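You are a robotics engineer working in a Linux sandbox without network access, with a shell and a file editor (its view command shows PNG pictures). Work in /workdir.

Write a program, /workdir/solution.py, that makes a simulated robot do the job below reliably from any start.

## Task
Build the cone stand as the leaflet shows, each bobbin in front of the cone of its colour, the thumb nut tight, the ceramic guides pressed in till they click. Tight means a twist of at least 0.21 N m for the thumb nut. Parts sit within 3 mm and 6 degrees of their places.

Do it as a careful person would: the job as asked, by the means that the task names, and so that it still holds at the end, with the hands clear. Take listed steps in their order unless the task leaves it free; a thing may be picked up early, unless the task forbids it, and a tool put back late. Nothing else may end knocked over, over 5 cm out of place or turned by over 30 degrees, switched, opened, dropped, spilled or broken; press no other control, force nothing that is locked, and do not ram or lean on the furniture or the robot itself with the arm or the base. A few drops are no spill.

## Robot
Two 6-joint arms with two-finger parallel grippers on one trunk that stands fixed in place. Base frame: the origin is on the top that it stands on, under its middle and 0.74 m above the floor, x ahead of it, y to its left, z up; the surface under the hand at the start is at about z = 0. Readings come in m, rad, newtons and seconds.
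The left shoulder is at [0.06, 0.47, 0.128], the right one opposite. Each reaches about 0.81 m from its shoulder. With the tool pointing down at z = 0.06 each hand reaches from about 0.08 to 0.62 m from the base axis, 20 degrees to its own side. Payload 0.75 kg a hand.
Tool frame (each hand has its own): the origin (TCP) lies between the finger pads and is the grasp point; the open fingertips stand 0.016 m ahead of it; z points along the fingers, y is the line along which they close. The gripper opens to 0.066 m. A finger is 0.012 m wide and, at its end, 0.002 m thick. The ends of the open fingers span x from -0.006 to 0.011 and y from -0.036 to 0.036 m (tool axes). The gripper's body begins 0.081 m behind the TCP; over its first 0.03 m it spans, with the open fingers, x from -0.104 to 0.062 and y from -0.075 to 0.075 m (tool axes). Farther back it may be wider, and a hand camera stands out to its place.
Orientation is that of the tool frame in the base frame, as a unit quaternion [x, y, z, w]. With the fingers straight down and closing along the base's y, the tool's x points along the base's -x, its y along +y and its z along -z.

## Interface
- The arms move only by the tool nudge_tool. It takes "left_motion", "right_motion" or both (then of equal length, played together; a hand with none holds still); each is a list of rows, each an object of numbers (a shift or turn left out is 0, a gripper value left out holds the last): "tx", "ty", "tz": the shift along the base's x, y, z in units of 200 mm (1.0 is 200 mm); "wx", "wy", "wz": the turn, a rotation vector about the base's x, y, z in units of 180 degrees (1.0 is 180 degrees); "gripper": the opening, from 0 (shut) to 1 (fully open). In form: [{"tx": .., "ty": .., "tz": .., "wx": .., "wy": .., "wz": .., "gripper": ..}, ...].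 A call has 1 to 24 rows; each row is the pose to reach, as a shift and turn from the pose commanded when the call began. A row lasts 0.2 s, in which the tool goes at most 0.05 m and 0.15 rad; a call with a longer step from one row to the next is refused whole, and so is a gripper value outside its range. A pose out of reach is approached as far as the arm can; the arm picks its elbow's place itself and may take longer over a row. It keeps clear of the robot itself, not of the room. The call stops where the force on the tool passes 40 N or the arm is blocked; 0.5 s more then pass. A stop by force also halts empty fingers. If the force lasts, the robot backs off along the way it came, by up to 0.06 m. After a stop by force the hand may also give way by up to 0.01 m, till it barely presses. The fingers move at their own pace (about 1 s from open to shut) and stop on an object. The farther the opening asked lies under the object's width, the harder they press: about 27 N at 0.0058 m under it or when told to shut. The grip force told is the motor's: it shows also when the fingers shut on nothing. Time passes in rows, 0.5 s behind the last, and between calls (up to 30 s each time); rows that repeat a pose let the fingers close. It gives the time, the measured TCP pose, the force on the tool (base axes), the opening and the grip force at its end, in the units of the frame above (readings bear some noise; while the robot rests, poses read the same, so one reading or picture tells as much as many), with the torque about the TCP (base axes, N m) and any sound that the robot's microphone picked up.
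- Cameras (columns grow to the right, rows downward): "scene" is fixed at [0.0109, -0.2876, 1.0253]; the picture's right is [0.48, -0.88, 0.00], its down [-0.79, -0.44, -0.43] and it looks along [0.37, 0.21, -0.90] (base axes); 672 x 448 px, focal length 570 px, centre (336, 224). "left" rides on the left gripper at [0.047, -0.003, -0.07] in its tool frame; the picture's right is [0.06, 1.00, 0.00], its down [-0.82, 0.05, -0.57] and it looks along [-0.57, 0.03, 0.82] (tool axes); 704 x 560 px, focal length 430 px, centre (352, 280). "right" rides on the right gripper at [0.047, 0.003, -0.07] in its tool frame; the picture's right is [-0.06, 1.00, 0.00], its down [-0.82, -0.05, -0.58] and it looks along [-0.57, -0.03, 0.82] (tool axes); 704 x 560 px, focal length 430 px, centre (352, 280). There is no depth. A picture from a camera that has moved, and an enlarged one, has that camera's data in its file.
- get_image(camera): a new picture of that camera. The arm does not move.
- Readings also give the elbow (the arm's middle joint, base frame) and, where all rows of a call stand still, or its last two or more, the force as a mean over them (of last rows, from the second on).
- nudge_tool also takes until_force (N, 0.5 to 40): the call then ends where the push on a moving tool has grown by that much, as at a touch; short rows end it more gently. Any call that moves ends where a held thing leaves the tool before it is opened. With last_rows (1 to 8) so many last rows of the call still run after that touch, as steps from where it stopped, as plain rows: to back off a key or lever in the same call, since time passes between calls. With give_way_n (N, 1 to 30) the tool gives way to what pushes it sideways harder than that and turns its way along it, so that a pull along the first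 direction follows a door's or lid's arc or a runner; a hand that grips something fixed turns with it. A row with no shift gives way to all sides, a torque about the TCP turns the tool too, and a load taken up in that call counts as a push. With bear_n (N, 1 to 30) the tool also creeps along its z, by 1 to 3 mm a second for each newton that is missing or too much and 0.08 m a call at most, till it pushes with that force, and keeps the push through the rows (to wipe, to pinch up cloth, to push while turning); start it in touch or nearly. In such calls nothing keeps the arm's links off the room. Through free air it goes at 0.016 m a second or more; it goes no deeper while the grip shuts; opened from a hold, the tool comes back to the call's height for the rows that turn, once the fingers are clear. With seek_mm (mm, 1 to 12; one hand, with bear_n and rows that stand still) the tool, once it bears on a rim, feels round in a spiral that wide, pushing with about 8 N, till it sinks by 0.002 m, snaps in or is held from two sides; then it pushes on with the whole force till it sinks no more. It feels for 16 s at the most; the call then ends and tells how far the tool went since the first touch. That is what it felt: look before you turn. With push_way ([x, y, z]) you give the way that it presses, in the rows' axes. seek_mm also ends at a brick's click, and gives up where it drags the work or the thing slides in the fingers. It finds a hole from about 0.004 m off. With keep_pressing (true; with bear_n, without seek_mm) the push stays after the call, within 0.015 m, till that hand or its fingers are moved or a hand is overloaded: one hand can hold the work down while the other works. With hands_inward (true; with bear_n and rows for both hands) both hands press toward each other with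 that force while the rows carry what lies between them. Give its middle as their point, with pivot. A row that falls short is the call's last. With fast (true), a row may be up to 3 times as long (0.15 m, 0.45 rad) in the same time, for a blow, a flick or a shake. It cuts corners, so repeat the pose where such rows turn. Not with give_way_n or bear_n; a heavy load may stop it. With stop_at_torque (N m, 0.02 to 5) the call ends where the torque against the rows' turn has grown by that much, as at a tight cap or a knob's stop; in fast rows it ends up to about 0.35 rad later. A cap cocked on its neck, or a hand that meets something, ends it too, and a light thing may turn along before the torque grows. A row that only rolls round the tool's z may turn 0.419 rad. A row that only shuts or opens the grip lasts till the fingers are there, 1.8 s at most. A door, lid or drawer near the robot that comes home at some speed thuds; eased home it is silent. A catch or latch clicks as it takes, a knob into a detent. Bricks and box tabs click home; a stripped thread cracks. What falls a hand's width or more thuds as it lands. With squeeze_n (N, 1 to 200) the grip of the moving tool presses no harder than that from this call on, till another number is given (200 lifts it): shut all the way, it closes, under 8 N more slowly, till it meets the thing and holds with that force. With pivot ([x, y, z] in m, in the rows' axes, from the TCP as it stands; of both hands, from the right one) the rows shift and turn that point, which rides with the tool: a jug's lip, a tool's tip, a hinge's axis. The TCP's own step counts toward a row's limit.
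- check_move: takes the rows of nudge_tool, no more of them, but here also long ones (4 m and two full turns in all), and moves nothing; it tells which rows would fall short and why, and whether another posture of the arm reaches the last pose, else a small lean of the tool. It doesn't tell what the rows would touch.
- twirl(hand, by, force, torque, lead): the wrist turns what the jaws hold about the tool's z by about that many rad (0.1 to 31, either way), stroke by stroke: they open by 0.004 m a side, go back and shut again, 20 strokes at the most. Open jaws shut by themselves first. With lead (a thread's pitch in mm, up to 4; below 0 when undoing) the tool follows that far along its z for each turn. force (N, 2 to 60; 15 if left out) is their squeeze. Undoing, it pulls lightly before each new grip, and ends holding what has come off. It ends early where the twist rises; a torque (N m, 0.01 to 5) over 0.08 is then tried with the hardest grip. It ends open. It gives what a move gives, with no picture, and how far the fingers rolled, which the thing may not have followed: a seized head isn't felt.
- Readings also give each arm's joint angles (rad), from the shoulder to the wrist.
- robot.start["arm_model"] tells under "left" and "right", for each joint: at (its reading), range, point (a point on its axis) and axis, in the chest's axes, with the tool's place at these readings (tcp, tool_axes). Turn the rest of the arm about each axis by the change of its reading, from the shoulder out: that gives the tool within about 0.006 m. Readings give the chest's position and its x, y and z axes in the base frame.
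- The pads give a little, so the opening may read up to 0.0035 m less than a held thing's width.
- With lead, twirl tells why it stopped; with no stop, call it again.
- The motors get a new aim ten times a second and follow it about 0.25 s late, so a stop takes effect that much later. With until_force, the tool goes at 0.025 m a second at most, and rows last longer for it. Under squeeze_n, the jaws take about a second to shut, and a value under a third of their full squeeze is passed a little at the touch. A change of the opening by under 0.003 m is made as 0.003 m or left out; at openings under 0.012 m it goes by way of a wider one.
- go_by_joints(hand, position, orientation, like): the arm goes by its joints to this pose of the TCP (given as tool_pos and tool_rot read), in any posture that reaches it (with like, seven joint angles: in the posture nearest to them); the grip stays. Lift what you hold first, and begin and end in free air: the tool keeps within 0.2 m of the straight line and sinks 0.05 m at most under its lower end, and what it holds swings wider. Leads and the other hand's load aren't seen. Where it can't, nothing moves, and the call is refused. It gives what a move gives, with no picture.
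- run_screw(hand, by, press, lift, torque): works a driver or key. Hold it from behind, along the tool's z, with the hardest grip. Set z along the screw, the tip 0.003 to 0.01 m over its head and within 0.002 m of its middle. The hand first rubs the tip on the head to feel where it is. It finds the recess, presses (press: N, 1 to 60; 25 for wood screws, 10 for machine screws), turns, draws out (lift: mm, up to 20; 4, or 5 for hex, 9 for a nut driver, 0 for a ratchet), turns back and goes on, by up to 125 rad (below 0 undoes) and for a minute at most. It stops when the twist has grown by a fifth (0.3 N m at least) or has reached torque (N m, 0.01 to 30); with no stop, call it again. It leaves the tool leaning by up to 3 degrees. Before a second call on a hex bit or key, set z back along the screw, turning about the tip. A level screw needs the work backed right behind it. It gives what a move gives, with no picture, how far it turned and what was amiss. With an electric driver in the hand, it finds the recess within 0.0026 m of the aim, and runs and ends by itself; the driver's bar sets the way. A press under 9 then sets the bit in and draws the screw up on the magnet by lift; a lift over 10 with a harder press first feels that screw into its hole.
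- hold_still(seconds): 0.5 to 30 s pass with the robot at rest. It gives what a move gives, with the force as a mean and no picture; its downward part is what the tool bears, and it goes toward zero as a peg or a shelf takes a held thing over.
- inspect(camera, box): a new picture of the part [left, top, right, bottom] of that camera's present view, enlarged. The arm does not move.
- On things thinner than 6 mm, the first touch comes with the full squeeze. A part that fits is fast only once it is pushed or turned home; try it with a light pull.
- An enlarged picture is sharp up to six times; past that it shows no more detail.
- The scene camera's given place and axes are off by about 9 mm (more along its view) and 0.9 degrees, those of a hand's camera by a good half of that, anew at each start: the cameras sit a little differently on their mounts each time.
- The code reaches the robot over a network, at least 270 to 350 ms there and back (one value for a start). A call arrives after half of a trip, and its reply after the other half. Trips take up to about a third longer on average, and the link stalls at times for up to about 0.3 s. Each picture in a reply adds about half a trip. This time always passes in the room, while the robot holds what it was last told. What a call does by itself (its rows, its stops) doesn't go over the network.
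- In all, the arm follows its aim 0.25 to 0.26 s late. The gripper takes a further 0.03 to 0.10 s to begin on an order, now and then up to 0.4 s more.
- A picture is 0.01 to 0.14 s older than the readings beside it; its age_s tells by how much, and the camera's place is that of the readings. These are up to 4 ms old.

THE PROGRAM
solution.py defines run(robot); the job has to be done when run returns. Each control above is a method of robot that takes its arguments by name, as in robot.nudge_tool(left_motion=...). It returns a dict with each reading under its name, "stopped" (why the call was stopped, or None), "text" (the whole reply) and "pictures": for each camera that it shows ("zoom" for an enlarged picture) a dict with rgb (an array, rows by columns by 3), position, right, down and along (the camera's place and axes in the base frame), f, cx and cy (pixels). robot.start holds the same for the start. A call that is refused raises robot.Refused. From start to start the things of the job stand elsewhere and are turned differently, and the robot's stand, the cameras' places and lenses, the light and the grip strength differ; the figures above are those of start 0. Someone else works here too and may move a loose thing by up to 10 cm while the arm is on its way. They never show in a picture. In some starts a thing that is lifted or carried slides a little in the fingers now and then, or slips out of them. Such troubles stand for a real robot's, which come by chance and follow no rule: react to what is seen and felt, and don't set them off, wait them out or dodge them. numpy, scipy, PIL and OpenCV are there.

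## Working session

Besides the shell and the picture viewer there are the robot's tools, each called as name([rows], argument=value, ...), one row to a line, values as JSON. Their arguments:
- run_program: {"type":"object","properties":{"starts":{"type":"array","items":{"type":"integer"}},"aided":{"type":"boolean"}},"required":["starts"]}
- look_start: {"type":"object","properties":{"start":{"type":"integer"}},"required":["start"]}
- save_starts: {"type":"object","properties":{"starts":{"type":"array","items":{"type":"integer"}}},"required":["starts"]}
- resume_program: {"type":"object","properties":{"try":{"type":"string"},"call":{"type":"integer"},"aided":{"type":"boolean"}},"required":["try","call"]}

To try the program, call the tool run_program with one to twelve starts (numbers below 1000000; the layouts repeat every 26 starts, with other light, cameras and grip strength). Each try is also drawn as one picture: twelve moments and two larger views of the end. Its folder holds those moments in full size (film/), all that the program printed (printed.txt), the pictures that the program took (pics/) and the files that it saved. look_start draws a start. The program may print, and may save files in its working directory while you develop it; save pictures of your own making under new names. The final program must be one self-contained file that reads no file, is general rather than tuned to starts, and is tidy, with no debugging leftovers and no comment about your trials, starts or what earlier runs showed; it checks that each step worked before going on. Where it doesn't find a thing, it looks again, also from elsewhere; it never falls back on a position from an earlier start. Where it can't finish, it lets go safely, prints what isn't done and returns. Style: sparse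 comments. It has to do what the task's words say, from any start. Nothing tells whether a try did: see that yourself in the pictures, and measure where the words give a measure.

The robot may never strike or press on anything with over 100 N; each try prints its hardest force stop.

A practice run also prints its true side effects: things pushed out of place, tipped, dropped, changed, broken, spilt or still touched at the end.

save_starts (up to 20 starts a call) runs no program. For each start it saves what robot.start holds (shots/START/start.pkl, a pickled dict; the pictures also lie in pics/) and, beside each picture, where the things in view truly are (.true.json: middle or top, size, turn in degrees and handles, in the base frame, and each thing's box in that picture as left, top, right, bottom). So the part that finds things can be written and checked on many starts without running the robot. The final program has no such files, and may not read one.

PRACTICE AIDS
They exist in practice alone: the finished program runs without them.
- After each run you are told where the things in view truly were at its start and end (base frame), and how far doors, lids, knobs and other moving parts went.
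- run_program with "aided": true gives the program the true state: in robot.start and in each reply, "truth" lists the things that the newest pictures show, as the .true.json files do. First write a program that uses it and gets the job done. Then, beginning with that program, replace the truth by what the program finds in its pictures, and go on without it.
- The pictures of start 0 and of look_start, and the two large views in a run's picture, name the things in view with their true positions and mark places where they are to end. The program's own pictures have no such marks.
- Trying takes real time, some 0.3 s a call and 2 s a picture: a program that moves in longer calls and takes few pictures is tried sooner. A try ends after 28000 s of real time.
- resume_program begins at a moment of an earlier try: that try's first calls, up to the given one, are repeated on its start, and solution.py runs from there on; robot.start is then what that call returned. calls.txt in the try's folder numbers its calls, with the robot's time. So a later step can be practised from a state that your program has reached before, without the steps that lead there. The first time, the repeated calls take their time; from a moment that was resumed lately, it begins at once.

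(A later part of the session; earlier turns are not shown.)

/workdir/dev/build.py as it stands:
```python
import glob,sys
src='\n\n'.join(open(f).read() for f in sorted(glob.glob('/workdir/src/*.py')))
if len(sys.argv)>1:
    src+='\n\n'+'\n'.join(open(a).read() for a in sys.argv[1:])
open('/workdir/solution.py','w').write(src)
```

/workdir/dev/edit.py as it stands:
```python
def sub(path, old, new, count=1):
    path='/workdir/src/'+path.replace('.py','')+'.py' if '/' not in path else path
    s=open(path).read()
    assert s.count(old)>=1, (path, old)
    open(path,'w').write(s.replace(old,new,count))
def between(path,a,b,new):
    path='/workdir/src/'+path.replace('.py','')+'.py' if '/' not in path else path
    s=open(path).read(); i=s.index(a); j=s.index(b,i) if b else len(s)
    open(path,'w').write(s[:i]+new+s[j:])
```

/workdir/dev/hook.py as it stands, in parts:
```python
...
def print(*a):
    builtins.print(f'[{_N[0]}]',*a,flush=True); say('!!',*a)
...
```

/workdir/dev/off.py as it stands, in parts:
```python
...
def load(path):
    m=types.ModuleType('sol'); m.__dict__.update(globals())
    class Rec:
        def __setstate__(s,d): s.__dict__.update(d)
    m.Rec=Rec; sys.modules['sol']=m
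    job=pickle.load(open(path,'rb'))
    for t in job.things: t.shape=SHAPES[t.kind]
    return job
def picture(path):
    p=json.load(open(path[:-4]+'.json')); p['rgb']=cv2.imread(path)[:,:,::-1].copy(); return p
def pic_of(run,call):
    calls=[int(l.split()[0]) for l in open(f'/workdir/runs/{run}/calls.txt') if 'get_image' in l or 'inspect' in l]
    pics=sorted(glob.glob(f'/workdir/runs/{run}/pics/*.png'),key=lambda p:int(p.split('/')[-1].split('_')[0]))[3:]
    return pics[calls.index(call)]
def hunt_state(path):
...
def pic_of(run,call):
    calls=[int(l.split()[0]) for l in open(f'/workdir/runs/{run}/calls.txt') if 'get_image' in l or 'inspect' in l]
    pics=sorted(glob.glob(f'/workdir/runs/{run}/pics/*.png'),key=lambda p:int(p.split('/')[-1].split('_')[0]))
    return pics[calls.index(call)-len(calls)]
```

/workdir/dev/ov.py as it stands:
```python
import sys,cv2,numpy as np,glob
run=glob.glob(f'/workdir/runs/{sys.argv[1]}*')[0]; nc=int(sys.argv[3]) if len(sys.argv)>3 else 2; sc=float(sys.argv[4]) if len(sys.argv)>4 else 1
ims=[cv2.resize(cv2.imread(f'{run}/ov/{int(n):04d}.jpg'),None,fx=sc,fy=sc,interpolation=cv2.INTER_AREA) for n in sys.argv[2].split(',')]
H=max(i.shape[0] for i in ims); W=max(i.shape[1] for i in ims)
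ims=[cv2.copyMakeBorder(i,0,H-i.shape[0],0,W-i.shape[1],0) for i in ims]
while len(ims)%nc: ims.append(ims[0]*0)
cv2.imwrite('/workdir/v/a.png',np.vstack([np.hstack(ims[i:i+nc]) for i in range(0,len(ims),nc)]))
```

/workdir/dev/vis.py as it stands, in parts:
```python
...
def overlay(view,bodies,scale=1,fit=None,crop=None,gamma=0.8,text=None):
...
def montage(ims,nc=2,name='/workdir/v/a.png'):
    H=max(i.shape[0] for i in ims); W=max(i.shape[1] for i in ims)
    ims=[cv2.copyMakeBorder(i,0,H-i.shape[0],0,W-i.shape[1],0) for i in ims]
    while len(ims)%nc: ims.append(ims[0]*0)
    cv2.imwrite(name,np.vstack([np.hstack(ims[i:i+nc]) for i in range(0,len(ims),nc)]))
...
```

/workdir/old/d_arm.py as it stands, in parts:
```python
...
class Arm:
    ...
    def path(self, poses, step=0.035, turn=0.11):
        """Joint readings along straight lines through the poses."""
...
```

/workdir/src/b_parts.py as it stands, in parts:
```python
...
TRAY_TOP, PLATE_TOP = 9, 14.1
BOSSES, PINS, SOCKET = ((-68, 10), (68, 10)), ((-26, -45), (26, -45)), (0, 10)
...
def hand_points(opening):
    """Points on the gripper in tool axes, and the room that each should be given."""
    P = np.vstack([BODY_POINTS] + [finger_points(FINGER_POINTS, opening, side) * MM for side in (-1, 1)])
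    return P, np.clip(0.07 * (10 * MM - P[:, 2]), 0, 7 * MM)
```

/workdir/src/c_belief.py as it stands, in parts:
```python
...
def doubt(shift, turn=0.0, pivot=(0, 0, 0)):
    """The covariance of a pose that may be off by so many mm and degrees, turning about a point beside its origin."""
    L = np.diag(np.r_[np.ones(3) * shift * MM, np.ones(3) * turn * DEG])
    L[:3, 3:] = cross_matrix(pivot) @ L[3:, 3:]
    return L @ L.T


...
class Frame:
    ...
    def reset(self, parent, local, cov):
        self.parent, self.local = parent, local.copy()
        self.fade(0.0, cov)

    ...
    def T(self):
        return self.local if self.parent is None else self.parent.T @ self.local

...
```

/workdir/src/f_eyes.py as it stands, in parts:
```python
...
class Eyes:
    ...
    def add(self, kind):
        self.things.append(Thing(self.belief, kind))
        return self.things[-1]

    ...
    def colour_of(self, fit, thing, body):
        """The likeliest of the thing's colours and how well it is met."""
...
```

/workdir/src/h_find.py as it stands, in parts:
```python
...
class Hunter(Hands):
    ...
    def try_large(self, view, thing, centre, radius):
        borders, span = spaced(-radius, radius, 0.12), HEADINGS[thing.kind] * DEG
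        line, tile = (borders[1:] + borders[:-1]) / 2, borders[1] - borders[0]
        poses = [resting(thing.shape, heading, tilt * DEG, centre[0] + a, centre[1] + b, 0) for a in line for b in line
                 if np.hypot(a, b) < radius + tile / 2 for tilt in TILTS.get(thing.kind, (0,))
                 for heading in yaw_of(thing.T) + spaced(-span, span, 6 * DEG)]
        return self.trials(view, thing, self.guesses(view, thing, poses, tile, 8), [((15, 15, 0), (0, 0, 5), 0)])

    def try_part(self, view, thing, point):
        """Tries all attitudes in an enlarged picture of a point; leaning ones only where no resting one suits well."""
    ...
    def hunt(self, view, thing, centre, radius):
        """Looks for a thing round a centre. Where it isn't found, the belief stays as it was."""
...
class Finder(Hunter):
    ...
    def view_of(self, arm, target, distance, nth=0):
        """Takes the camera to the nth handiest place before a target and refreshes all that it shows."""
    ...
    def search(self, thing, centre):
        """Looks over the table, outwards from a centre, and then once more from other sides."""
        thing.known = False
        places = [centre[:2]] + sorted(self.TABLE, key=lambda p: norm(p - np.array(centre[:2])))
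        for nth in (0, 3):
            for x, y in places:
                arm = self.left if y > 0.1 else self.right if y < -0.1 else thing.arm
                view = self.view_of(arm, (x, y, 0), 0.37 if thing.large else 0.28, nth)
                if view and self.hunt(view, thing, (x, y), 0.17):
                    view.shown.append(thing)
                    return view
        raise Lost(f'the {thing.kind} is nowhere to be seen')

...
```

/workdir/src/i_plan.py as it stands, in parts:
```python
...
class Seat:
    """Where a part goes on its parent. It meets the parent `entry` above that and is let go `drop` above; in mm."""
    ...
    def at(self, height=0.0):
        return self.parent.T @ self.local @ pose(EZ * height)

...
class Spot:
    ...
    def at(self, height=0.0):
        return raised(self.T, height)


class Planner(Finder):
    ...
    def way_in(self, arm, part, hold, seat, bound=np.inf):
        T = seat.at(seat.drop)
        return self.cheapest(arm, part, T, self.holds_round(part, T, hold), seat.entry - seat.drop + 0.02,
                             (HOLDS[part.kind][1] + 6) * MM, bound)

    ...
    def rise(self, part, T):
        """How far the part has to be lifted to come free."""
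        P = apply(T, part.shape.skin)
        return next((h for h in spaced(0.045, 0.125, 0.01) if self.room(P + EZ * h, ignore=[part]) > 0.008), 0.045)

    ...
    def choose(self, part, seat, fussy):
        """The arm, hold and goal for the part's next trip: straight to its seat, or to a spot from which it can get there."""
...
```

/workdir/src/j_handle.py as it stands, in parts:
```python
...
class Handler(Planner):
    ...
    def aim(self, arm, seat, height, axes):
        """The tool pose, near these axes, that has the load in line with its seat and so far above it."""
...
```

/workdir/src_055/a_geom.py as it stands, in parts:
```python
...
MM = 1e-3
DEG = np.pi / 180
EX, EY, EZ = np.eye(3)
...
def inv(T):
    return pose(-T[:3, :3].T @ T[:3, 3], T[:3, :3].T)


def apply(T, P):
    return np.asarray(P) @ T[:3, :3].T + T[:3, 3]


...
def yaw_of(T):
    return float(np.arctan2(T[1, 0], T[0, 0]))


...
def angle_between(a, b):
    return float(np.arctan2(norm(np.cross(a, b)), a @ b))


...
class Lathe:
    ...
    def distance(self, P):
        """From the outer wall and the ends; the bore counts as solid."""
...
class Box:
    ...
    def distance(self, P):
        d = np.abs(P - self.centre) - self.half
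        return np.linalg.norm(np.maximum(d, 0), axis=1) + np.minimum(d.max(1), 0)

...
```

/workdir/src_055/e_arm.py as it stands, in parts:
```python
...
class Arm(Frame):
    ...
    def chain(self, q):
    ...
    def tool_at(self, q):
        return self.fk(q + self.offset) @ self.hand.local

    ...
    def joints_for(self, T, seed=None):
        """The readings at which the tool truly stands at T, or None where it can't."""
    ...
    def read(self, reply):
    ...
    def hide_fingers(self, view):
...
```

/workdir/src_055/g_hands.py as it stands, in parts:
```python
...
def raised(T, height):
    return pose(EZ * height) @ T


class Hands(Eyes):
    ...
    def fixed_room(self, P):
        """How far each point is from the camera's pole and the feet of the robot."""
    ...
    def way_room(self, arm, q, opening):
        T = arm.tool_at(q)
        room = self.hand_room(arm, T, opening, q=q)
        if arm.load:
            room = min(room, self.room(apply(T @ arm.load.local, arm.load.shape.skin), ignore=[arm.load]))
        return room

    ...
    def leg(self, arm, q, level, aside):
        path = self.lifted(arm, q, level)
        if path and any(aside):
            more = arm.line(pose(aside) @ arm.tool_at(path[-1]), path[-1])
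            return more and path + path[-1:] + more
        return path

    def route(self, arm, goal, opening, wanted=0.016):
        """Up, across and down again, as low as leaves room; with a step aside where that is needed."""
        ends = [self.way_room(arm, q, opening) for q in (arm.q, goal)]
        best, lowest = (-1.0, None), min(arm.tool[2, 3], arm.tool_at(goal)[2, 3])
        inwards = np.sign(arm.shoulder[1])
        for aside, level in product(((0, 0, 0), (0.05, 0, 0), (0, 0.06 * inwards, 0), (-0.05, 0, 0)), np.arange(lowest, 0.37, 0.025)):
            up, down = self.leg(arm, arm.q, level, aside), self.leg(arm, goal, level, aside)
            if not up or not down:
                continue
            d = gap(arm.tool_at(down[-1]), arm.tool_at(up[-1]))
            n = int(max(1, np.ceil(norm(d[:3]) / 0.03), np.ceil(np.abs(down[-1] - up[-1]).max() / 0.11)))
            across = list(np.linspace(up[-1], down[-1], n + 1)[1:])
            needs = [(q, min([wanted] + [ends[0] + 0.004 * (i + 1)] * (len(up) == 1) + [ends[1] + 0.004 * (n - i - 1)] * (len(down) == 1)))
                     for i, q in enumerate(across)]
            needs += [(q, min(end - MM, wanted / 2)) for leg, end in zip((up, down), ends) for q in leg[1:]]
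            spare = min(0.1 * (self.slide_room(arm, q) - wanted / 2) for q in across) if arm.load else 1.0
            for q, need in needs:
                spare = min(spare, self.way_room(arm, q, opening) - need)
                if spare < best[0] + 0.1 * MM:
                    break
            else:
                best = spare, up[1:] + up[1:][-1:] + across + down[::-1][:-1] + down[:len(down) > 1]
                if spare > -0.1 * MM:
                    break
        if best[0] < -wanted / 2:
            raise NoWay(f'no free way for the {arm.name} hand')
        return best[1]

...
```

```bash
cd /workdir; export OMP_NUM_THREADS=1; cat dev/vis.py | head -30; cat > dev/noway.py <<'E'
exec(open('/workdir/dev/off.py').read())
J=load('/workdir/runs/056_start321/ck/0044_bobbin0.pkl')
print(J.back, J.base.T[:3,3], yaw_of(J.base.T)/DEG)
for known in (True,False):
    J=load('/workdir/runs/056_start321/ck/0044_bobbin0.pkl')
    J.leaflet.known=known
    seat=Seat(J.base,*PINS[0],PLATE_TOP,15.9,0)
    part=[t for t in J.things if t.kind=='bobbin' and t.colour=='brown'][0]
    arm,(hold,spare),goal=J.choose(part,seat,True)
    tool=part.T@hold
    arm.q=arm.joints_for(raised(tool,J.rise(part,part.T))); arm.opening=.024
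    part.reset(arm.hand,inv(hold),doubt(1)); arm.load=part
    end=J.way_in(arm,part,hold,seat)[1]; axes=(seat.at()@end)[:3,:3]
    g=J.aim(arm,seat,seat.entry+.02,axes); q=arm.joints_for(g)
    print(np.round(g[:3,3]*1e3),np.round(arm.q,2),np.round(q,2),J.way_room(arm,arm.q,.024),J.way_room(arm,q,.024))
    try: print(known,len(J.route(arm,q,.024)))
    except NoWay as e: print(known,e)
E
python3 dev/build.py; python3 dev/noway.py
```

```text
import sys,pickle,time,glob,json
for f in sorted(glob.glob('/workdir/src/*.py')): exec(compile(open(f).read(),f,'exec'))
np.set_printoptions(linewidth=200,suppress=True,precision=2)
def overlay(view,bodies,scale=1,fit=None,crop=None,gamma=0.8,text=None):
    im=(255*(view.rgb[:,:,::-1]/255.)**gamma).astype(np.uint8)
    im[view.blocked]=im[view.blocked]//2+np.array([30,0,0],np.uint8)
    if fit is not None and hasattr(fit,'uv'): uv,m=fit.uv,fit.match
    else:
        P,t,w,o=trace(view,bodies,4); uv=view.project(P); m=np.ones(len(uv))
    if crop is not None:
        x0,y0,x1,y1=[int(c) for c in crop]; x0=max(x0,0); y0=max(y0,0); im=im[y0:y1,x0:x1]; uv=uv-[x0,y0]
    im=cv2.resize(im,None,fx=scale,fy=scale,interpolation=cv2.INTER_CUBIC if scale>1 else cv2.INTER_AREA)
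    for p,mm in zip(uv,m):
        q=(p+.5)*scale-.5
        cv2.circle(im,(int(q[0]*16),int(q[1]*16)),12,(0,255,0) if mm>.5 else (255,0,255),-1,cv2.LINE_AA,4)
    im=np.ascontiguousarray(im[::-1,::-1] if view.h!=448 else im)
    if text is not None: cv2.putText(im,str(text),(4,16),0,.5,(0,255,255),1)
    return im
def montage(ims,nc=2,name='/workdir/v/a.png'):
    H=max(i.shape[0] for i in ims); W=max(i.shape[1] for i in ims)
    ims=[cv2.copyMakeBorder(i,0,H-i.shape[0],0,W-i.shape[1],0) for i in ims]
    while len(ims)%nc: ims.append(ims[0]*0)
    cv2.imwrite(name,np.vstack([np.hstack(ims[i:i+nc]) for i in range(0,len(ims),nc)]))
class Fake:
    def __init__(s,start): s.start=start
0.557062867632323 [ 0.2  -0.05 -0.  ] -133.63985000373728
[189.   6.  69.] [ 0.16 -0.04  2.16  0.04  1.    0.56] [1.3  0.54 1.32 0.04 1.26 0.  ] 0.0024715867849495676 0.008441503113401166
True no free way for the right hand
[189.   6.  69.] [ 0.16 -0.04  2.16  0.04  1.    0.56] [1.3  0.54 1.32 0.04 1.26 0.  ] 0.0024715867849495676 0.008441503113401166
False no free way for the right hand
```

```bash
cd /workdir; export OMP_NUM_THREADS=1; cat >> dev/noway.py <<'E'
def who(q):
    T=arm.tool_at(q); out=[]
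    P,m=hand_points(.024); P=apply(T,P)
    j=arm.chain(q)[1]; F=np.linspace(j[2],T[:3,3]-.2*T[:3,2],10)
    out.append(('pole',(J.fixed_room(P)-m).min(),(J.fixed_room(F)-.045).min()))
    for t in J.known():
        if t is not arm.load:
            d=(t.shape.distance(apply(inv(t.T),P))-m).min(); e=(t.shape.distance(apply(inv(t.T),F))-.045).min()
            if min(d,e)<.02: out.append((t.kind,d,e))
    return [(k,round(a*1e3),round(b*1e3)) for k,a,b in out if min(a,b)<.02]
for aside in ((0,0,0),(.05,0,0)):
  for level in (.07,.12,.17,.22,.27,.32,.36):
    up,down=J.leg(arm,arm.q,level,aside),J.leg(arm,q,level,aside)
    if not up or not down: print(level,'no',bool(up),bool(down)); continue
    across=list(np.linspace(up[-1],down[-1],15)[1:])
    print(aside,level,[round(J.way_room(arm,x,.024)*1e3) for x in up],[round(J.way_room(arm,x,.024)*1e3) for x in across],[round(J.way_room(arm,x,.024)*1e3) for x in down[::-1]])
    x=min(up+across+down,key=lambda x:J.way_room(arm,x,.024)); print('    ',who(x))
print(who(arm.q),who(q))
E
python3 dev/noway.py | tail -32
```

```text
0.557062867632323 [ 0.2  -0.05 -0.  ] -133.63985000373728
[189.   6.  69.] [ 0.16 -0.04  2.16  0.04  1.    0.56] [1.3  0.54 1.32 0.04 1.26 0.  ] 0.0024715867849495676 0.008441503113401166
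True no free way for the right hand
[189.   6.  69.] [ 0.16 -0.04  2.16  0.04  1.    0.56] [1.3  0.54 1.32 0.04 1.26 0.  ] 0.0024715867849495676 0.008441503113401166
False no free way for the right hand
(0, 0, 0) 0.07 [2] [-11, -12, 4, 18, 30, 30, 30, 30, 30, 30, 30, 18, 13, 8] [8, 8]
     [('mast', -12, 35)]
(0, 0, 0) 0.12 [2, 3, 3] [-9, -9, 5, 18, 30, 30, 30, 30, 30, 30, 30, 29, 18, 5] [5, 7, 8]
     [('mast', -9, 63)]
(0, 0, 0) 0.17 [2, 3, 3, 8, 18] [17, 20, 26, 30, 30, 30, 30, 30, 30, 30, 30, 28, 16, 3] [3, 4, 5, 7, 8]
     [('mast', 2, 37)]
(0, 0, 0) 0.22 [2, 3, 5, 12, 27, 30] [30, 30, 30, 30, 30, 30, 30, 30, 30, 30, 30, 28, 16, 3] [3, 2, 3, 4, 5, 7, 8]
     [('pole', 106, 2)]
(0, 0, 0) 0.27 [2, 3, 4, 10, 25, 30, 30, 30] [30, 30, 30, 30, 30, 30, 30, 30, 30, 30, 30, 26, 14, 1] [1, -1, -1, 0, 2, 4, 6, 8]
     [('pole', 105, -1)]
(0, 0, 0) 0.32 [2, 3, 3, 9, 24, 30, 30, 30, 30, 30] [30, 30, 30, 30, 30, 30, 30, 30, 30, 30, 25, 15, 3, -9] [-9, -9, -8, -7, -5, -3, -1, 2, 5, 8]
     [('pole', 106, -9)]
(0, 0, 0) 0.36 [2, 3, 4, 11, 26, 30, 30, 30, 30, 30, 30] [30, 30, 30, 30, 30, 30, 30, 30, 30, 25, 16, 5, -7, -19] [-19, -19, -18, -16, -14, -11, -7, -4, -2, 1, 5, 8]
     [('pole', 87, -19)]
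(0.05, 0, 0) 0.07 [2, 2, -10, -13] [-13, -12, -13, 19, 30, 30, 30, 30, 30, 30, 30, 30, 21, 19] [19, 19, 8, 8, 8]
     [('right tray', 18, 190), ('mast', -13, 2)]
(0.05, 0, 0) 0.12 [2, 3, 3, 3, -10, -13] [-7, -12, -10, 19, 30, 30, 30, 30, 30, 30, 30, 30, 30, 28] [28, 16, 5, 5, 7, 8]
     [('mast', -13, 45)]
(0.05, 0, 0) 0.17 [2, 3, 3, 8, 18, 18, -1, -7] [-3, -4, 18, 30, 30, 30, 30, 30, 30, 30, 30, 30, 30, 27] [27, 15, 3, 3, 4, 5, 7, 8]
     [('mast', -7, 94)]
(0.05, 0, 0) 0.22 [2, 3, 5, 12, 27, 30, 30, 18, -3] [2, 13, 30, 30, 30, 30, 30, 30, 30, 30, 30, 30, 30, 30] [30, 17, 3, 3, 2, 3, 4, 5, 7, 8]
     [('mast', -3, 143)]
0.27 no True False
0.32 no True False
0.36 no True False
[('mast', 2, 37)] [('pole', 68, 8)]
```

```bash
cd /workdir; python3 dev/ov.py 056_start327 49 1 1; grep -il leaflet shots/15/pics/*.true.json; python3 - <<'E'
import json,glob
for s in range(26):
    for f in glob.glob(f'/workdir/shots/{s}/pics/*scene*.true.json'):
        d=json.load(open(f))
        d=d if isinstance(d,list) else d.get('things',d)
        for t in d:
            if 'leaf' in str(t).lower(): print(s,str(t)[:200])
E
```

```text
(no output)
```

View /workdir/v/a.png

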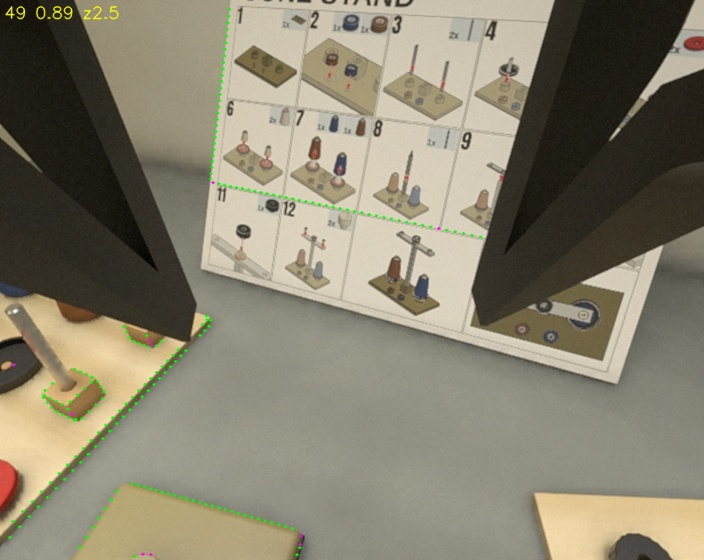

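```bash
cd /workdir; export OMP_NUM_THREADS=1; cat dev/edit.py; python3 - <<'E'
exec(open('/workdir/dev/edit.py').read())
sub('h_find','''        for nth in (0, 3):
            view = not self.leaflet.known and self.view_of(self.right, (0.45, -0.1, 0), 0.37, nth)
            if view:
                self.hunt(view, self.leaflet, (0.6, -0.1), 0.17)
''','''        view = self.view_of(self.right, (0.45, -0.1, 0), 0.37)
        tried = self.try_large(view, self.leaflet, (0.57, -0.1), 0.17) if view else []
        feet = [apply(fit.bodies[0].T, self.leaflet.shape.skin)[:, 0].min() for merit, _, _, fit in tried if merit > 0.7]
        self.back = max(self.back, min(feet, default=0) - 3 * MM)
''')
sub('g_hands','''        inwards = np.sign(arm.shoulder[1])
        for aside, level in product(((0, 0, 0), (0.05, 0, 0), (0, 0.06 * inwards, 0), (-0.05, 0, 0)), np.arange(lowest, 0.37, 0.025)):
            up, down = self.leg(arm, arm.q, level, aside), self.leg(arm, goal, level, aside)
''','''        steps = 0.05 * EX, 0.06 * np.sign(arm.shoulder[1]) * EY, -0.05 * EX
        asides = [(0 * EX, 0 * EX)] + [(a * step, b * step) for a, b in ((1, 1), (0, 1), (1, 0)) for step in steps]
        for (first, last), level in product(asides, np.arange(lowest, 0.37, 0.025)):
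            up, down = self.leg(arm, arm.q, level, first), self.leg(arm, goal, level, last)
''')
E
time python3 dev/noway.py | head -5
cat > dev/leaf3.py <<'E'
exec(open('/workdir/dev/off.py').read())
import re
for s in (313,315,317,321,323,327,329):
    run=f'056_start{s}'; log=open(f'/workdir/runs/{run}/log.txt').read()
    call=int(re.search(r'\[(\d+)\] FOUND leaflet',log)[1])
    J=load(glob.glob(f'/workdir/runs/{run}/ck/*bobbin0.pkl')[0]); J.leaflet.known=False; J.leaflet.local=np.eye(4); J.back=.495
    A=J.right; v=A.hide_fingers(A.view(picture(pic_of(run,call))))
    tr=J.try_large(v,J.leaflet,(.57,-.1),.17)
    print(s,[(round(m,2),round(apply(f.bodies[0].T,J.leaflet.shape.skin)[:,0].min()*1e3),round(yaw_of(f.bodies[0].T)/DEG)) for m,_,_,f in tr])
E
python3 dev/leaf3.py
```

```text
def sub(path, old, new, count=1):
    path='/workdir/src/'+path.replace('.py','')+'.py' if '/' not in path else path
    s=open(path).read()
    assert s.count(old)>=1, (path, old)
    open(path,'w').write(s.replace(old,new,count))
def between(path,a,b,new):
    path='/workdir/src/'+path.replace('.py','')+'.py' if '/' not in path else path
    s=open(path).read(); i=s.index(a); j=s.index(b,i) if b else len(s)
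    open(path,'w').write(s[:i]+new+s[j:])
0.557062867632323 [ 0.2  -0.05 -0.  ] -133.63985000373728
[189.   6.  69.] [ 0.16 -0.04  2.16  0.04  1.    0.56] [1.3  0.54 1.32 0.04 1.26 0.  ] 0.0024715867849495676 0.008441503113401166
True 28
[189.   6.  69.] [ 0.16 -0.04  2.16  0.04  1.    0.56] [1.3  0.54 1.32 0.04 1.26 0.  ] 0.0024715867849495676 0.008441503113401166
False 28
313 [(np.float64(0.96), 534, 0), (np.float64(0.73), 534, 0), (np.float64(0.47), 534, 0), (np.float64(0.41), 666, 0)]
315 [(np.float64(0.89), 523, 1), (np.float64(0.81), 525, 1), (np.float64(0.62), 518, 1), (np.float64(0.58), 685, 1)]
317 [(np.float64(0.95), 515, -2), (np.float64(0.9), 681, -2), (np.float64(0.86), 512, -2), (np.float64(0.63), 521, -2)]
321 [(np.float64(0.93), 535, -1), (np.float64(0.63), 530, 0), (np.float64(0.58), 645, 0)]
323 [(np.float64(0.74), 510, -1), (np.float64(0.69), 519, -1), (np.float64(0.49), 669, 0), (np.float64(0.25), 506, -8)]
327 [(np.float64(0.89), 545, 0), (np.float64(0.8), 557, 0), (np.float64(0.65), 544, 0)]
329 []
real	0m19.277s
user	0m19.187s
sys	0m0.079s
```

```bash
cd /workdir; export OMP_NUM_THREADS=1; python3 - <<'E'
exec(open('/workdir/dev/edit.py').read())
between('h_find','''        view = self.view_of(self.right, (0.45, -0.1, 0), 0.37)
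''','''        self.back = max(self.back, min(feet''','''        feet = []
        for nth in (0, 3):
            view = self.view_of(self.right, (0.45, -0.1, 0), 0.37, nth)
            tried = self.try_large(view, self.leaflet, (0.57, -0.1), 0.17) if view else []
            feet += [apply(fit.bodies[0].T, self.leaflet.shape.skin)[:, 0].min() for merit, _, _, fit in tried if merit > 0.7]
''')
E
for s in 313 321 323; do echo == $s; grep -n "nut" runs/056_start$s/log.txt | grep -v track | sed -n 1,45p | cut -c1-170; done
```

```text
== 313
672:== checkpoint nut0 call 578 cpu 233 06:12:54
675:plan nut right Seat tilt -0 take 24 at [ 437. -333.   18.] 0.0s
681:!! DROP nut [ 340. -143.  218.]
685:!! the nut slipped in the fingers; trying again
689:   [596] trials nut n2 0.6s [(np.float64(0.39), 180), (np.float64(0.23), 180), (np.float64(0.24), 1)]
690:   [596] trials nut n6 0.8s [(np.float64(0.18), 179)]
691:   [596] try_part nut at [ 375. -260.   20.] 3.5s
692:   [597] trials nut n6 1.5s [(np.float64(0.34), 90), (np.float64(0.26), 90)]
693:   [597] trials nut n6 0.7s [(np.float64(0.18), 87)]
694:   [597] try_part nut at [ 351. -258.   20.] 3.4s
695:   [598] trials nut n6 1.7s [(np.float64(0.38), 180)]
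696:   [598] trials nut n6 0.7s [(np.float64(0.21), 178)]
697:   [598] try_part nut at [ 399. -262.   20.] 4.7s
698:  [598] not found nut
700:   [601] trials nut n0 0.0s []
701:   [601] trials nut n0 0.0s []
702:   [601] try_part nut at [311. -84.  20.] 0.7s
703:   [602] trials nut n0 0.0s []
704:   [602] trials nut n1 0.1s []
705:   [602] try_part nut at [ 501. -138.   20.] 0.7s
706:   [603] trials nut n0 0.0s []
707:   [603] trials nut n0 0.0s []
708:   [603] try_part nut at [ 295. -120.   20.] 0.5s
709:  [603] not found nut
711:   [606] trials nut n6 1.5s [(np.float64(0.46), 179), (np.float64(0.4), 178), (np.float64(0.37), 50), (np.float64(0.36), 50)]
712:   [606] trials nut n6 0.6s [(np.float64(0.31), 26), (np.float64(0.28), 147), (np.float64(0.28), 2), (np.float64(0.23), 136)]
713:   [606] try_part nut at [ 387. -260.   20.] 4.1s
714:   [607] trials nut n6 1.4s [(np.float64(0.37), 50), (np.float64(0.35), 50), (np.float64(0.34), 50), (np.float64(0.31), 50)]
715:   [607] trials nut n6 0.6s [(np.float64(0.31), 175), (np.float64(0.27), 147), (np.float64(0.19), 176), (np.float64(0.19), 132)]
716:   [607] try_part nut at [ 411. -258.   20.] 3.3s
717:   [608] trials nut n6 1.7s [(np.float64(0.32), 50)]
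718:   [608] trials nut n6 0.7s [(np.float64(0.21), 5), (np.float64(0.12), 145)]
719:   [608] try_part nut at [ 365. -252.   20.] 4.1s
720:  [608] not found nut
722:   [611] trials nut n6 1.5s [(np.float64(0.39), 180), (np.float64(0.34), 178), (np.float64(0.34), 50), (np.float64(0.32), 50)]
723:   [611] trials nut n6 0.8s [(np.float64(0.29), 16), (np.float64(0.2), 137), (np.float64(0.19), 167), (np.float64(0.19), 136)]
724:   [611] try_part nut at [ 389. -262.   20.] 4.3s
725:   [612] trials nut n6 1.4s [(np.float64(0.28), 50), (np.float64(0.25), 39)]
726:   [612] trials nut n6 0.7s [(np.float64(0.25), 156), (np.float64(0.25), 18), (np.float64(0.13), 121)]
727:   [612] try_part nut at [ 369. -250.   20.] 3.7s
728:   [613] trials nut n6 1.3s [(np.float64(0.34), 50), (np.float64(0.18), 65)]
729:   [613] trials nut n6 0.6s [(np.float64(0.25), 17), (np.float64(0.23), 138), (np.float64(0.19), 175), (np.float64(0.17), 136)]
730:   [613] try_part nut at [ 409. -274.   20.] 3.4s
731:  [613] not found nut
733:   [616] trials nut n6 1.5s [(np.float64(0.43), 179), (np.float64(0.37), 1), (np.float64(0.35), 179), (np.float64(0.28), 50)]
== 321
692:== checkpoint nut0 call 624 cpu 232 06:09:56
695:plan nut right Seat tilt -0 take 33 at [ 424. -258.   18.] 0.0s
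701:!! DROP nut [300. -89. 203.]
705:!! the nut slipped in the fingers; trying again
709:   [642] trials nut n3 0.9s [(np.float64(0.42), 180), (np.float64(0.38), 1), (np.float64(0.35), 180), (np.float64(0.35), 50)]
710:   [642] trials nut n6 0.8s [(np.float64(0.31), 176), (np.float64(0.19), 139), (np.float64(0.18), 3), (np.float64(0.16), 149)]
711:   [642] try_part nut at [ 271. -112.   20.] 4.3s
712:   [643] trials nut n6 1.7s [(np.float64(0.31), 0), (np.float64(0.29), 2), (np.float64(0.29), 51), (np.float64(0.27), 90)]
713:   [643] trials nut n6 0.9s [(np.float64(0.14), 112)]
714:   [643] try_part nut at [ 263. -134.   20.] 4.4s
715:   [644] trials nut n6 2.4s [(np.float64(0.23), 91)]
716:   [644] trials nut n6 1.2s [(np.float64(0.15), 134)]
717:   [644] try_part nut at [275. -88.  20.] 5.3s
718:  [644] not found nut
720:   [647] trials nut n6 1.6s [(np.float64(0.54), 179), (np.float64(0.4), 179), (np.float64(0.39), 50), (np.float64(0.37), 50)]
721:   [647] trials nut n6 0.8s [(np.float64(0.33), 5), (np.float64(0.25), 30), (np.float64(0.23), 172), (np.float64(0.21), 132)]
722:   [647] try_part nut at [ 281. -106.   20.] 5.1s
723:   [648] trials nut n6 1.8s [(np.float64(0.34), 50), (np.float64(0.3), 90), (np.float64(0.23), 40), (np.float64(0.22), 97)]
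724:   [648] trials nut n6 0.7s [(np.float64(0.39), 2), (np.float64(0.21), 4), (np.float64(0.15), 137), (np.float64(0.12), 135)]
725:   [648] try_part nut at [ 293. -126.   20.] 5.2s
726:   [649] trials nut n6 1.4s [(np.float64(0.33), 90), (np.float64(0.29), 90)]
727:   [649] trials nut n6 0.8s [(np.float64(0.23), 139), (np.float64(0.17), 145), (np.float64(0.16), 132), (np.float64(0.16), 146)]
728:   [649] try_part nut at [ 261. -118.   20.] 4.3s
729:  [649] not found nut
731:   [652] trials nut n6 1.9s [(np.float64(0.39), 180), (np.float64(0.39), 50), (np.float64(0.32), 179), (np.float64(0.32), 50)]
732:   [652] trials nut n6 0.8s [(np.float64(0.31), 17), (np.float64(0.26), 4), (np.float64(0.22), 163), (np.float64(0.2), 122)]
733:   [652] try_part nut at [ 271. -102.   20.] 5.1s
734:   [653] trials nut n6 1.4s [(np.float64(0.37), 50), (np.float64(0.3), 50), (np.float64(0.29), 50), (np.float64(0.26), 45)]
735:   [653] trials nut n6 0.8s [(np.float64(0.27), 17), (np.float64(0.23), 8), (np.float64(0.19), 141), (np.float64(0.18), 136)]
736:   [653] try_part nut at [ 279. -124.   20.] 4.3s
737:   [654] trials nut n5 1.4s [(np.float64(0.32), 50), (np.float64(0.29), 50), (np.float64(0.3), 40), (np.float64(0.27), 36)]
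738:   [654] trials nut n6 1.2s [(np.float64(0.3), 6), (np.float64(0.22), 139), (np.float64(0.13), 121)]
739:   [654] try_part nut at [ 253. -118.   20.] 4.9s
740:  [654] not found nut
742:   [657] trials nut n6 1.5s [(np.float64(0.43), 180), (np.float64(0.4), 50), (np.float64(0.38), 49), (np.float64(0.37), 50)]
743:   [657] trials nut n6 0.7s [(np.float64(0.33), 19), (np.float64(0.27), 4), (np.float64(0.25), 136), (np.float64(0.23), 165)]
744:   [657] try_part nut at [ 277. -106.   20.] 5.0s
745:   [658] trials nut n6 1.8s [(np.float64(0.37), 50), (np.float64(0.36), 50), (np.float64(0.3), 28), (np.float64(0.23), 43)]
746:   [658] trials nut n6 0.8s [(np.float64(0.25), 130), (np.float64(0.23), 137), (np.float64(0.15), 134)]
747:   [658] try_part nut at [ 253. -104.   20.] 5.4s
748:   [659] trials nut n6 1.9s [(np.float64(0.29), 31), (np.float64(0.28), 50), (np.float64(0.27), 45), (np.float64(0.2), 33)]
749:   [659] trials nut n6 1.3s [(np.float64(0.16), 18)]
750:   [659] try_part nut at [269. -84.  20.] 5.3s
751:  [659] not found nut
753:   [662] trials nut n6 2.0s [(np.float64(0.47), 180), (np.float64(0.37), 50), (np.float64(0.37), 50), (np.float64(0.38), 50)]
== 323
548:== checkpoint nut0 call 495 cpu 172 06:04:01
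552:plan nut right Seat tilt -0 take 22 at [ 404. -350.   18.] 0.0s
559:!! DROP nut [ 405. -347.   91.]
562:!! the nut slipped in the fingers; trying again
567:   [514] trials nut n6 2.2s [(np.float64(0.45), 180), (np.float64(0.42), 50), (np.float64(0.41), 50), (np.float64(0.36), 178)]
568:   [514] trials nut n6 1.1s [(np.float64(0.35), 24), (np.float64(0.25), 148), (np.float64(0.2), 135), (np.float64(0.18), 141)]
569:   [514] try_part nut at [ 428. -316.   20.] 6.2s
570:   [515] trials nut n6 0.3s []
571:   [515] trials nut n6 0.1s []
572:   [515] try_part nut at [ 562. -236.   20.] 2.1s
573:   [516] trials nut n6 0.2s []
574:   [516] trials nut n6 0.2s []
575:   [516] try_part nut at [ 558. -210.   20.] 1.6s
576:  [516] not found nut
577:   [517] trials nut n6 1.7s [(np.float64(0.45), 180), (np.float64(0.44), 1), (np.float64(0.4), 50), (np.float64(0.37), 178)]
578:   [517] trials nut n6 0.8s [(np.float64(0.34), 24), (np.float64(0.28), 2), (np.float64(0.24), 136), (np.float64(0.24), 138)]
579:   [517] try_part nut at [ 426. -318.   20.] 5.4s
580:   [518] trials nut n6 0.2s []
581:   [518] trials nut n6 0.1s []
582:   [518] try_part nut at [ 562. -236.   20.] 1.7s
583:   [519] trials nut n6 1.6s [(np.float64(0.46), 180), (np.float64(0.43), 50), (np.float64(0.42), 50), (np.float64(0.33), 90)]
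584:   [519] trials nut n6 0.7s [(np.float64(0.26), 176), (np.float64(0.26), 153), (np.float64(0.22), 141)]
585:   [519] try_part nut at [ 446. -306.   20.] 4.6s
586:  [519] not found nut
589:   [522] trials nut n6 1.7s [(np.float64(0.48), 180), (np.float64(0.44), 1), (np.float64(0.42), 50), (np.float64(0.39), 178)]
590:   [522] trials nut n6 0.7s [(np.float64(0.24), 27), (np.float64(0.24), 173), (np.float64(0.21), 2), (np.float64(0.19), 137)]
591:   [522] try_part nut at [ 426. -321.   20.] 4.4s
592:   [523] trials nut n5 1.3s [(np.float64(0.47), 180), (np.float64(0.39), 178), (np.float64(0.38), 50), (np.float64(0.39), 50)]
593:   [523] trials nut n6 0.9s [(np.float64(0.3), 176), (np.float64(0.29), 1), (np.float64(0.27), 134), (np.float64(0.28), 146)]
594:   [523] try_part nut at [ 438. -301.   20.] 4.7s
595:   [524] trials nut n6 0.3s []
596:   [524] trials nut n6 0.1s []
597:   [524] try_part nut at [ 558. -219.   20.] 1.9s
598:  [524] not found nut
600:   [527] trials nut n6 2.2s [(np.float64(0.5), 180), (np.float64(0.44), 0), (np.float64(0.4), 180), (np.float64(0.42), 50)]
601:   [527] trials nut n6 1.1s [(np.float64(0.38), 23), (np.float64(0.34), 151), (np.float64(0.26), 135), (np.float64(0.26), 3)]
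602:   [527] try_part nut at [ 428. -317.   20.] 6.2s
603:   [528] trials nut n6 0.3s []
604:   [528] trials nut n6 0.1s []
605:   [528] try_part nut at [ 562. -241.   20.] 2.5s
606:   [529] trials nut n1 0.0s []
607:   [529] trials nut n2 0.0s []
608:   [529] try_part nut at [ 546. -217.   20.] 1.3s
609:  [529] not found nut
611:   [532] trials nut n6 2.0s [(np.float64(0.51), 180), (np.float64(0.46), 50), (np.float64(0.42), 178), (np.float64(0.4), 0)]
```

```bash
cd /workdir; export OMP_NUM_THREADS=1; cat > dev/nut2.py <<'E'
exec(open('/workdir/dev/off.py').read())
import re
ims=[]
for s in (313,321,323):
    run=f'056_start{s}'; log=open(f'/workdir/runs/{run}/log.txt').read()
    hunts=sorted(int(os.path.basename(p)[:4]) for p in glob.glob(f'/workdir/runs/{run}/ck/*_hunt*.pk')) if (os:=__import__('os')) else 0
    rows=[(int(a),[float(x)/1e3 for x in b.split()]) for a,b in re.findall(r'\[(\d+)\] try_part nut at \[([^\]]*)\]',log)]
    done=set(); n=0
    for call,p in rows:
        h=max(x for x in hunts if x<call)
        if h in done: continue
        done.add(h)
        J,A,t,centre,radius,v=hunt_state(glob.glob(f'/workdir/runs/{run}/ck/{h:04d}_hunt*.pk')[0])
        z=A.hide_fingers(A.view(picture(pic_of(run,call)))); t.known=False; J.zoom=lambda *a:z
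        tr=J.try_part(v,t,np.array(p))
        print(s,call,[(round(float(x[0]),2),round(angle_between(x[3].bodies[0].T[:3,2],EZ)/DEG)) for x in tr[:4]],end=' ')
        if tr:
            b=tr[0][3].bodies[0]; print('sup %.2f seen %.0f weak %.2f'%(b.support,b.seen,b.weakest),J.colour_of(tr[0][3],t,b),'floor %.3f'%z.floor,np.round(b.T[:3,3]*1e3))
            ims.append(overlay(z,None,.45,tr[0][3],gamma=.55,text=f'{s} {call} {tr[0][0]:.2f}'))
        else: print()
        n+=1
        if n==5: break
montage(ims,4)
E
time python3 dev/nut2.py
```

```text
313 596 [(0.59, 180), (0.49, 179), (0.34, 0), (0.3, 178)] sup 0.64 seen 270 weak 0.61 ('black', 0.8882950812515193) floor 0.012 [ 394. -265.   18.]
313 601 [] 
313 606 [(0.62, 180), (0.52, 179), (0.39, 178), (0.37, 43)] sup 0.68 seen 268 weak 0.60 ('black', 0.8777694401415013) floor 0.011 [ 394. -265.   18.]
313 611 [(0.63, 180), (0.51, 180), (0.36, 43), (0.35, 44)] sup 0.68 seen 282 weak 0.65 ('black', 0.8682556083426147) floor 0.012 [ 394. -265.   19.]
313 616 [(0.59, 179), (0.48, 179), (0.47, 179), (0.45, 179)] sup 0.64 seen 286 weak 0.57 ('black', 0.867973763369837) floor 0.012 [ 394. -265.   18.]
321 642 [(0.66, 179), (0.56, 179), (0.56, 179), (0.42, 178)] sup 0.71 seen 284 weak 0.68 ('black', 0.7130567723370175) floor 0.013 [ 272. -102.   18.]
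321 647 [(0.64, 179), (0.55, 179), (0.55, 179), (0.53, 179)] sup 0.70 seen 284 weak 0.67 ('black', 0.8770516109545734) floor 0.013 [ 272. -101.   18.]
321 652 [(0.67, 180), (0.57, 180), (0.45, 178), (0.38, 43)] sup 0.73 seen 258 weak 0.71 ('black', 0.771678319673104) floor 0.013 [ 272. -102.   19.]
321 657 [(0.67, 180), (0.56, 179), (0.5, 179), (0.45, 43)] sup 0.72 seen 280 weak 0.69 ('black', 0.6571092535174361) floor 0.013 [ 272. -102.   19.]
321 662 [(0.68, 180), (0.57, 179), (0.55, 179), (0.39, 43)] sup 0.74 seen 290 weak 0.72 ('black', 0.626048141620765) floor 0.013 [ 272. -102.   19.]
323 514 [(0.61, 180), (0.5, 180), (0.38, 43), (0.38, 43)] sup 0.65 seen 291 weak 0.63 ('black', 0.8000937767131353) floor 0.020 [ 432. -312.   28.]
323 517 [(0.62, 180), (0.5, 179), (0.44, 0), (0.41, 43)] sup 0.66 seen 289 weak 0.64 ('black', 0.8163967282807443) floor 0.018 [ 432. -312.   27.]
323 522 [(0.63, 180), (0.53, 180), (0.46, 1), (0.41, 43)] sup 0.67 seen 287 weak 0.64 ('black', 0.7896282342248202) floor 0.018 [ 432. -312.   28.]
323 527 [(0.66, 180), (0.58, 180), (0.46, 178), (0.43, 43)] sup 0.71 seen 275 weak 0.70 ('black', 0.7844832028089886) floor 0.017 [ 432. -312.   28.]
323 532 [(0.67, 180), (0.57, 180), (0.46, 179), (0.45, 179)] sup 0.72 seen 274 weak 0.69 ('black', 0.8389220917441638) floor 0.017 [ 432. -312.   27.]
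real	1m24.410s
user	1m23.366s
sys	0m1.024s
```

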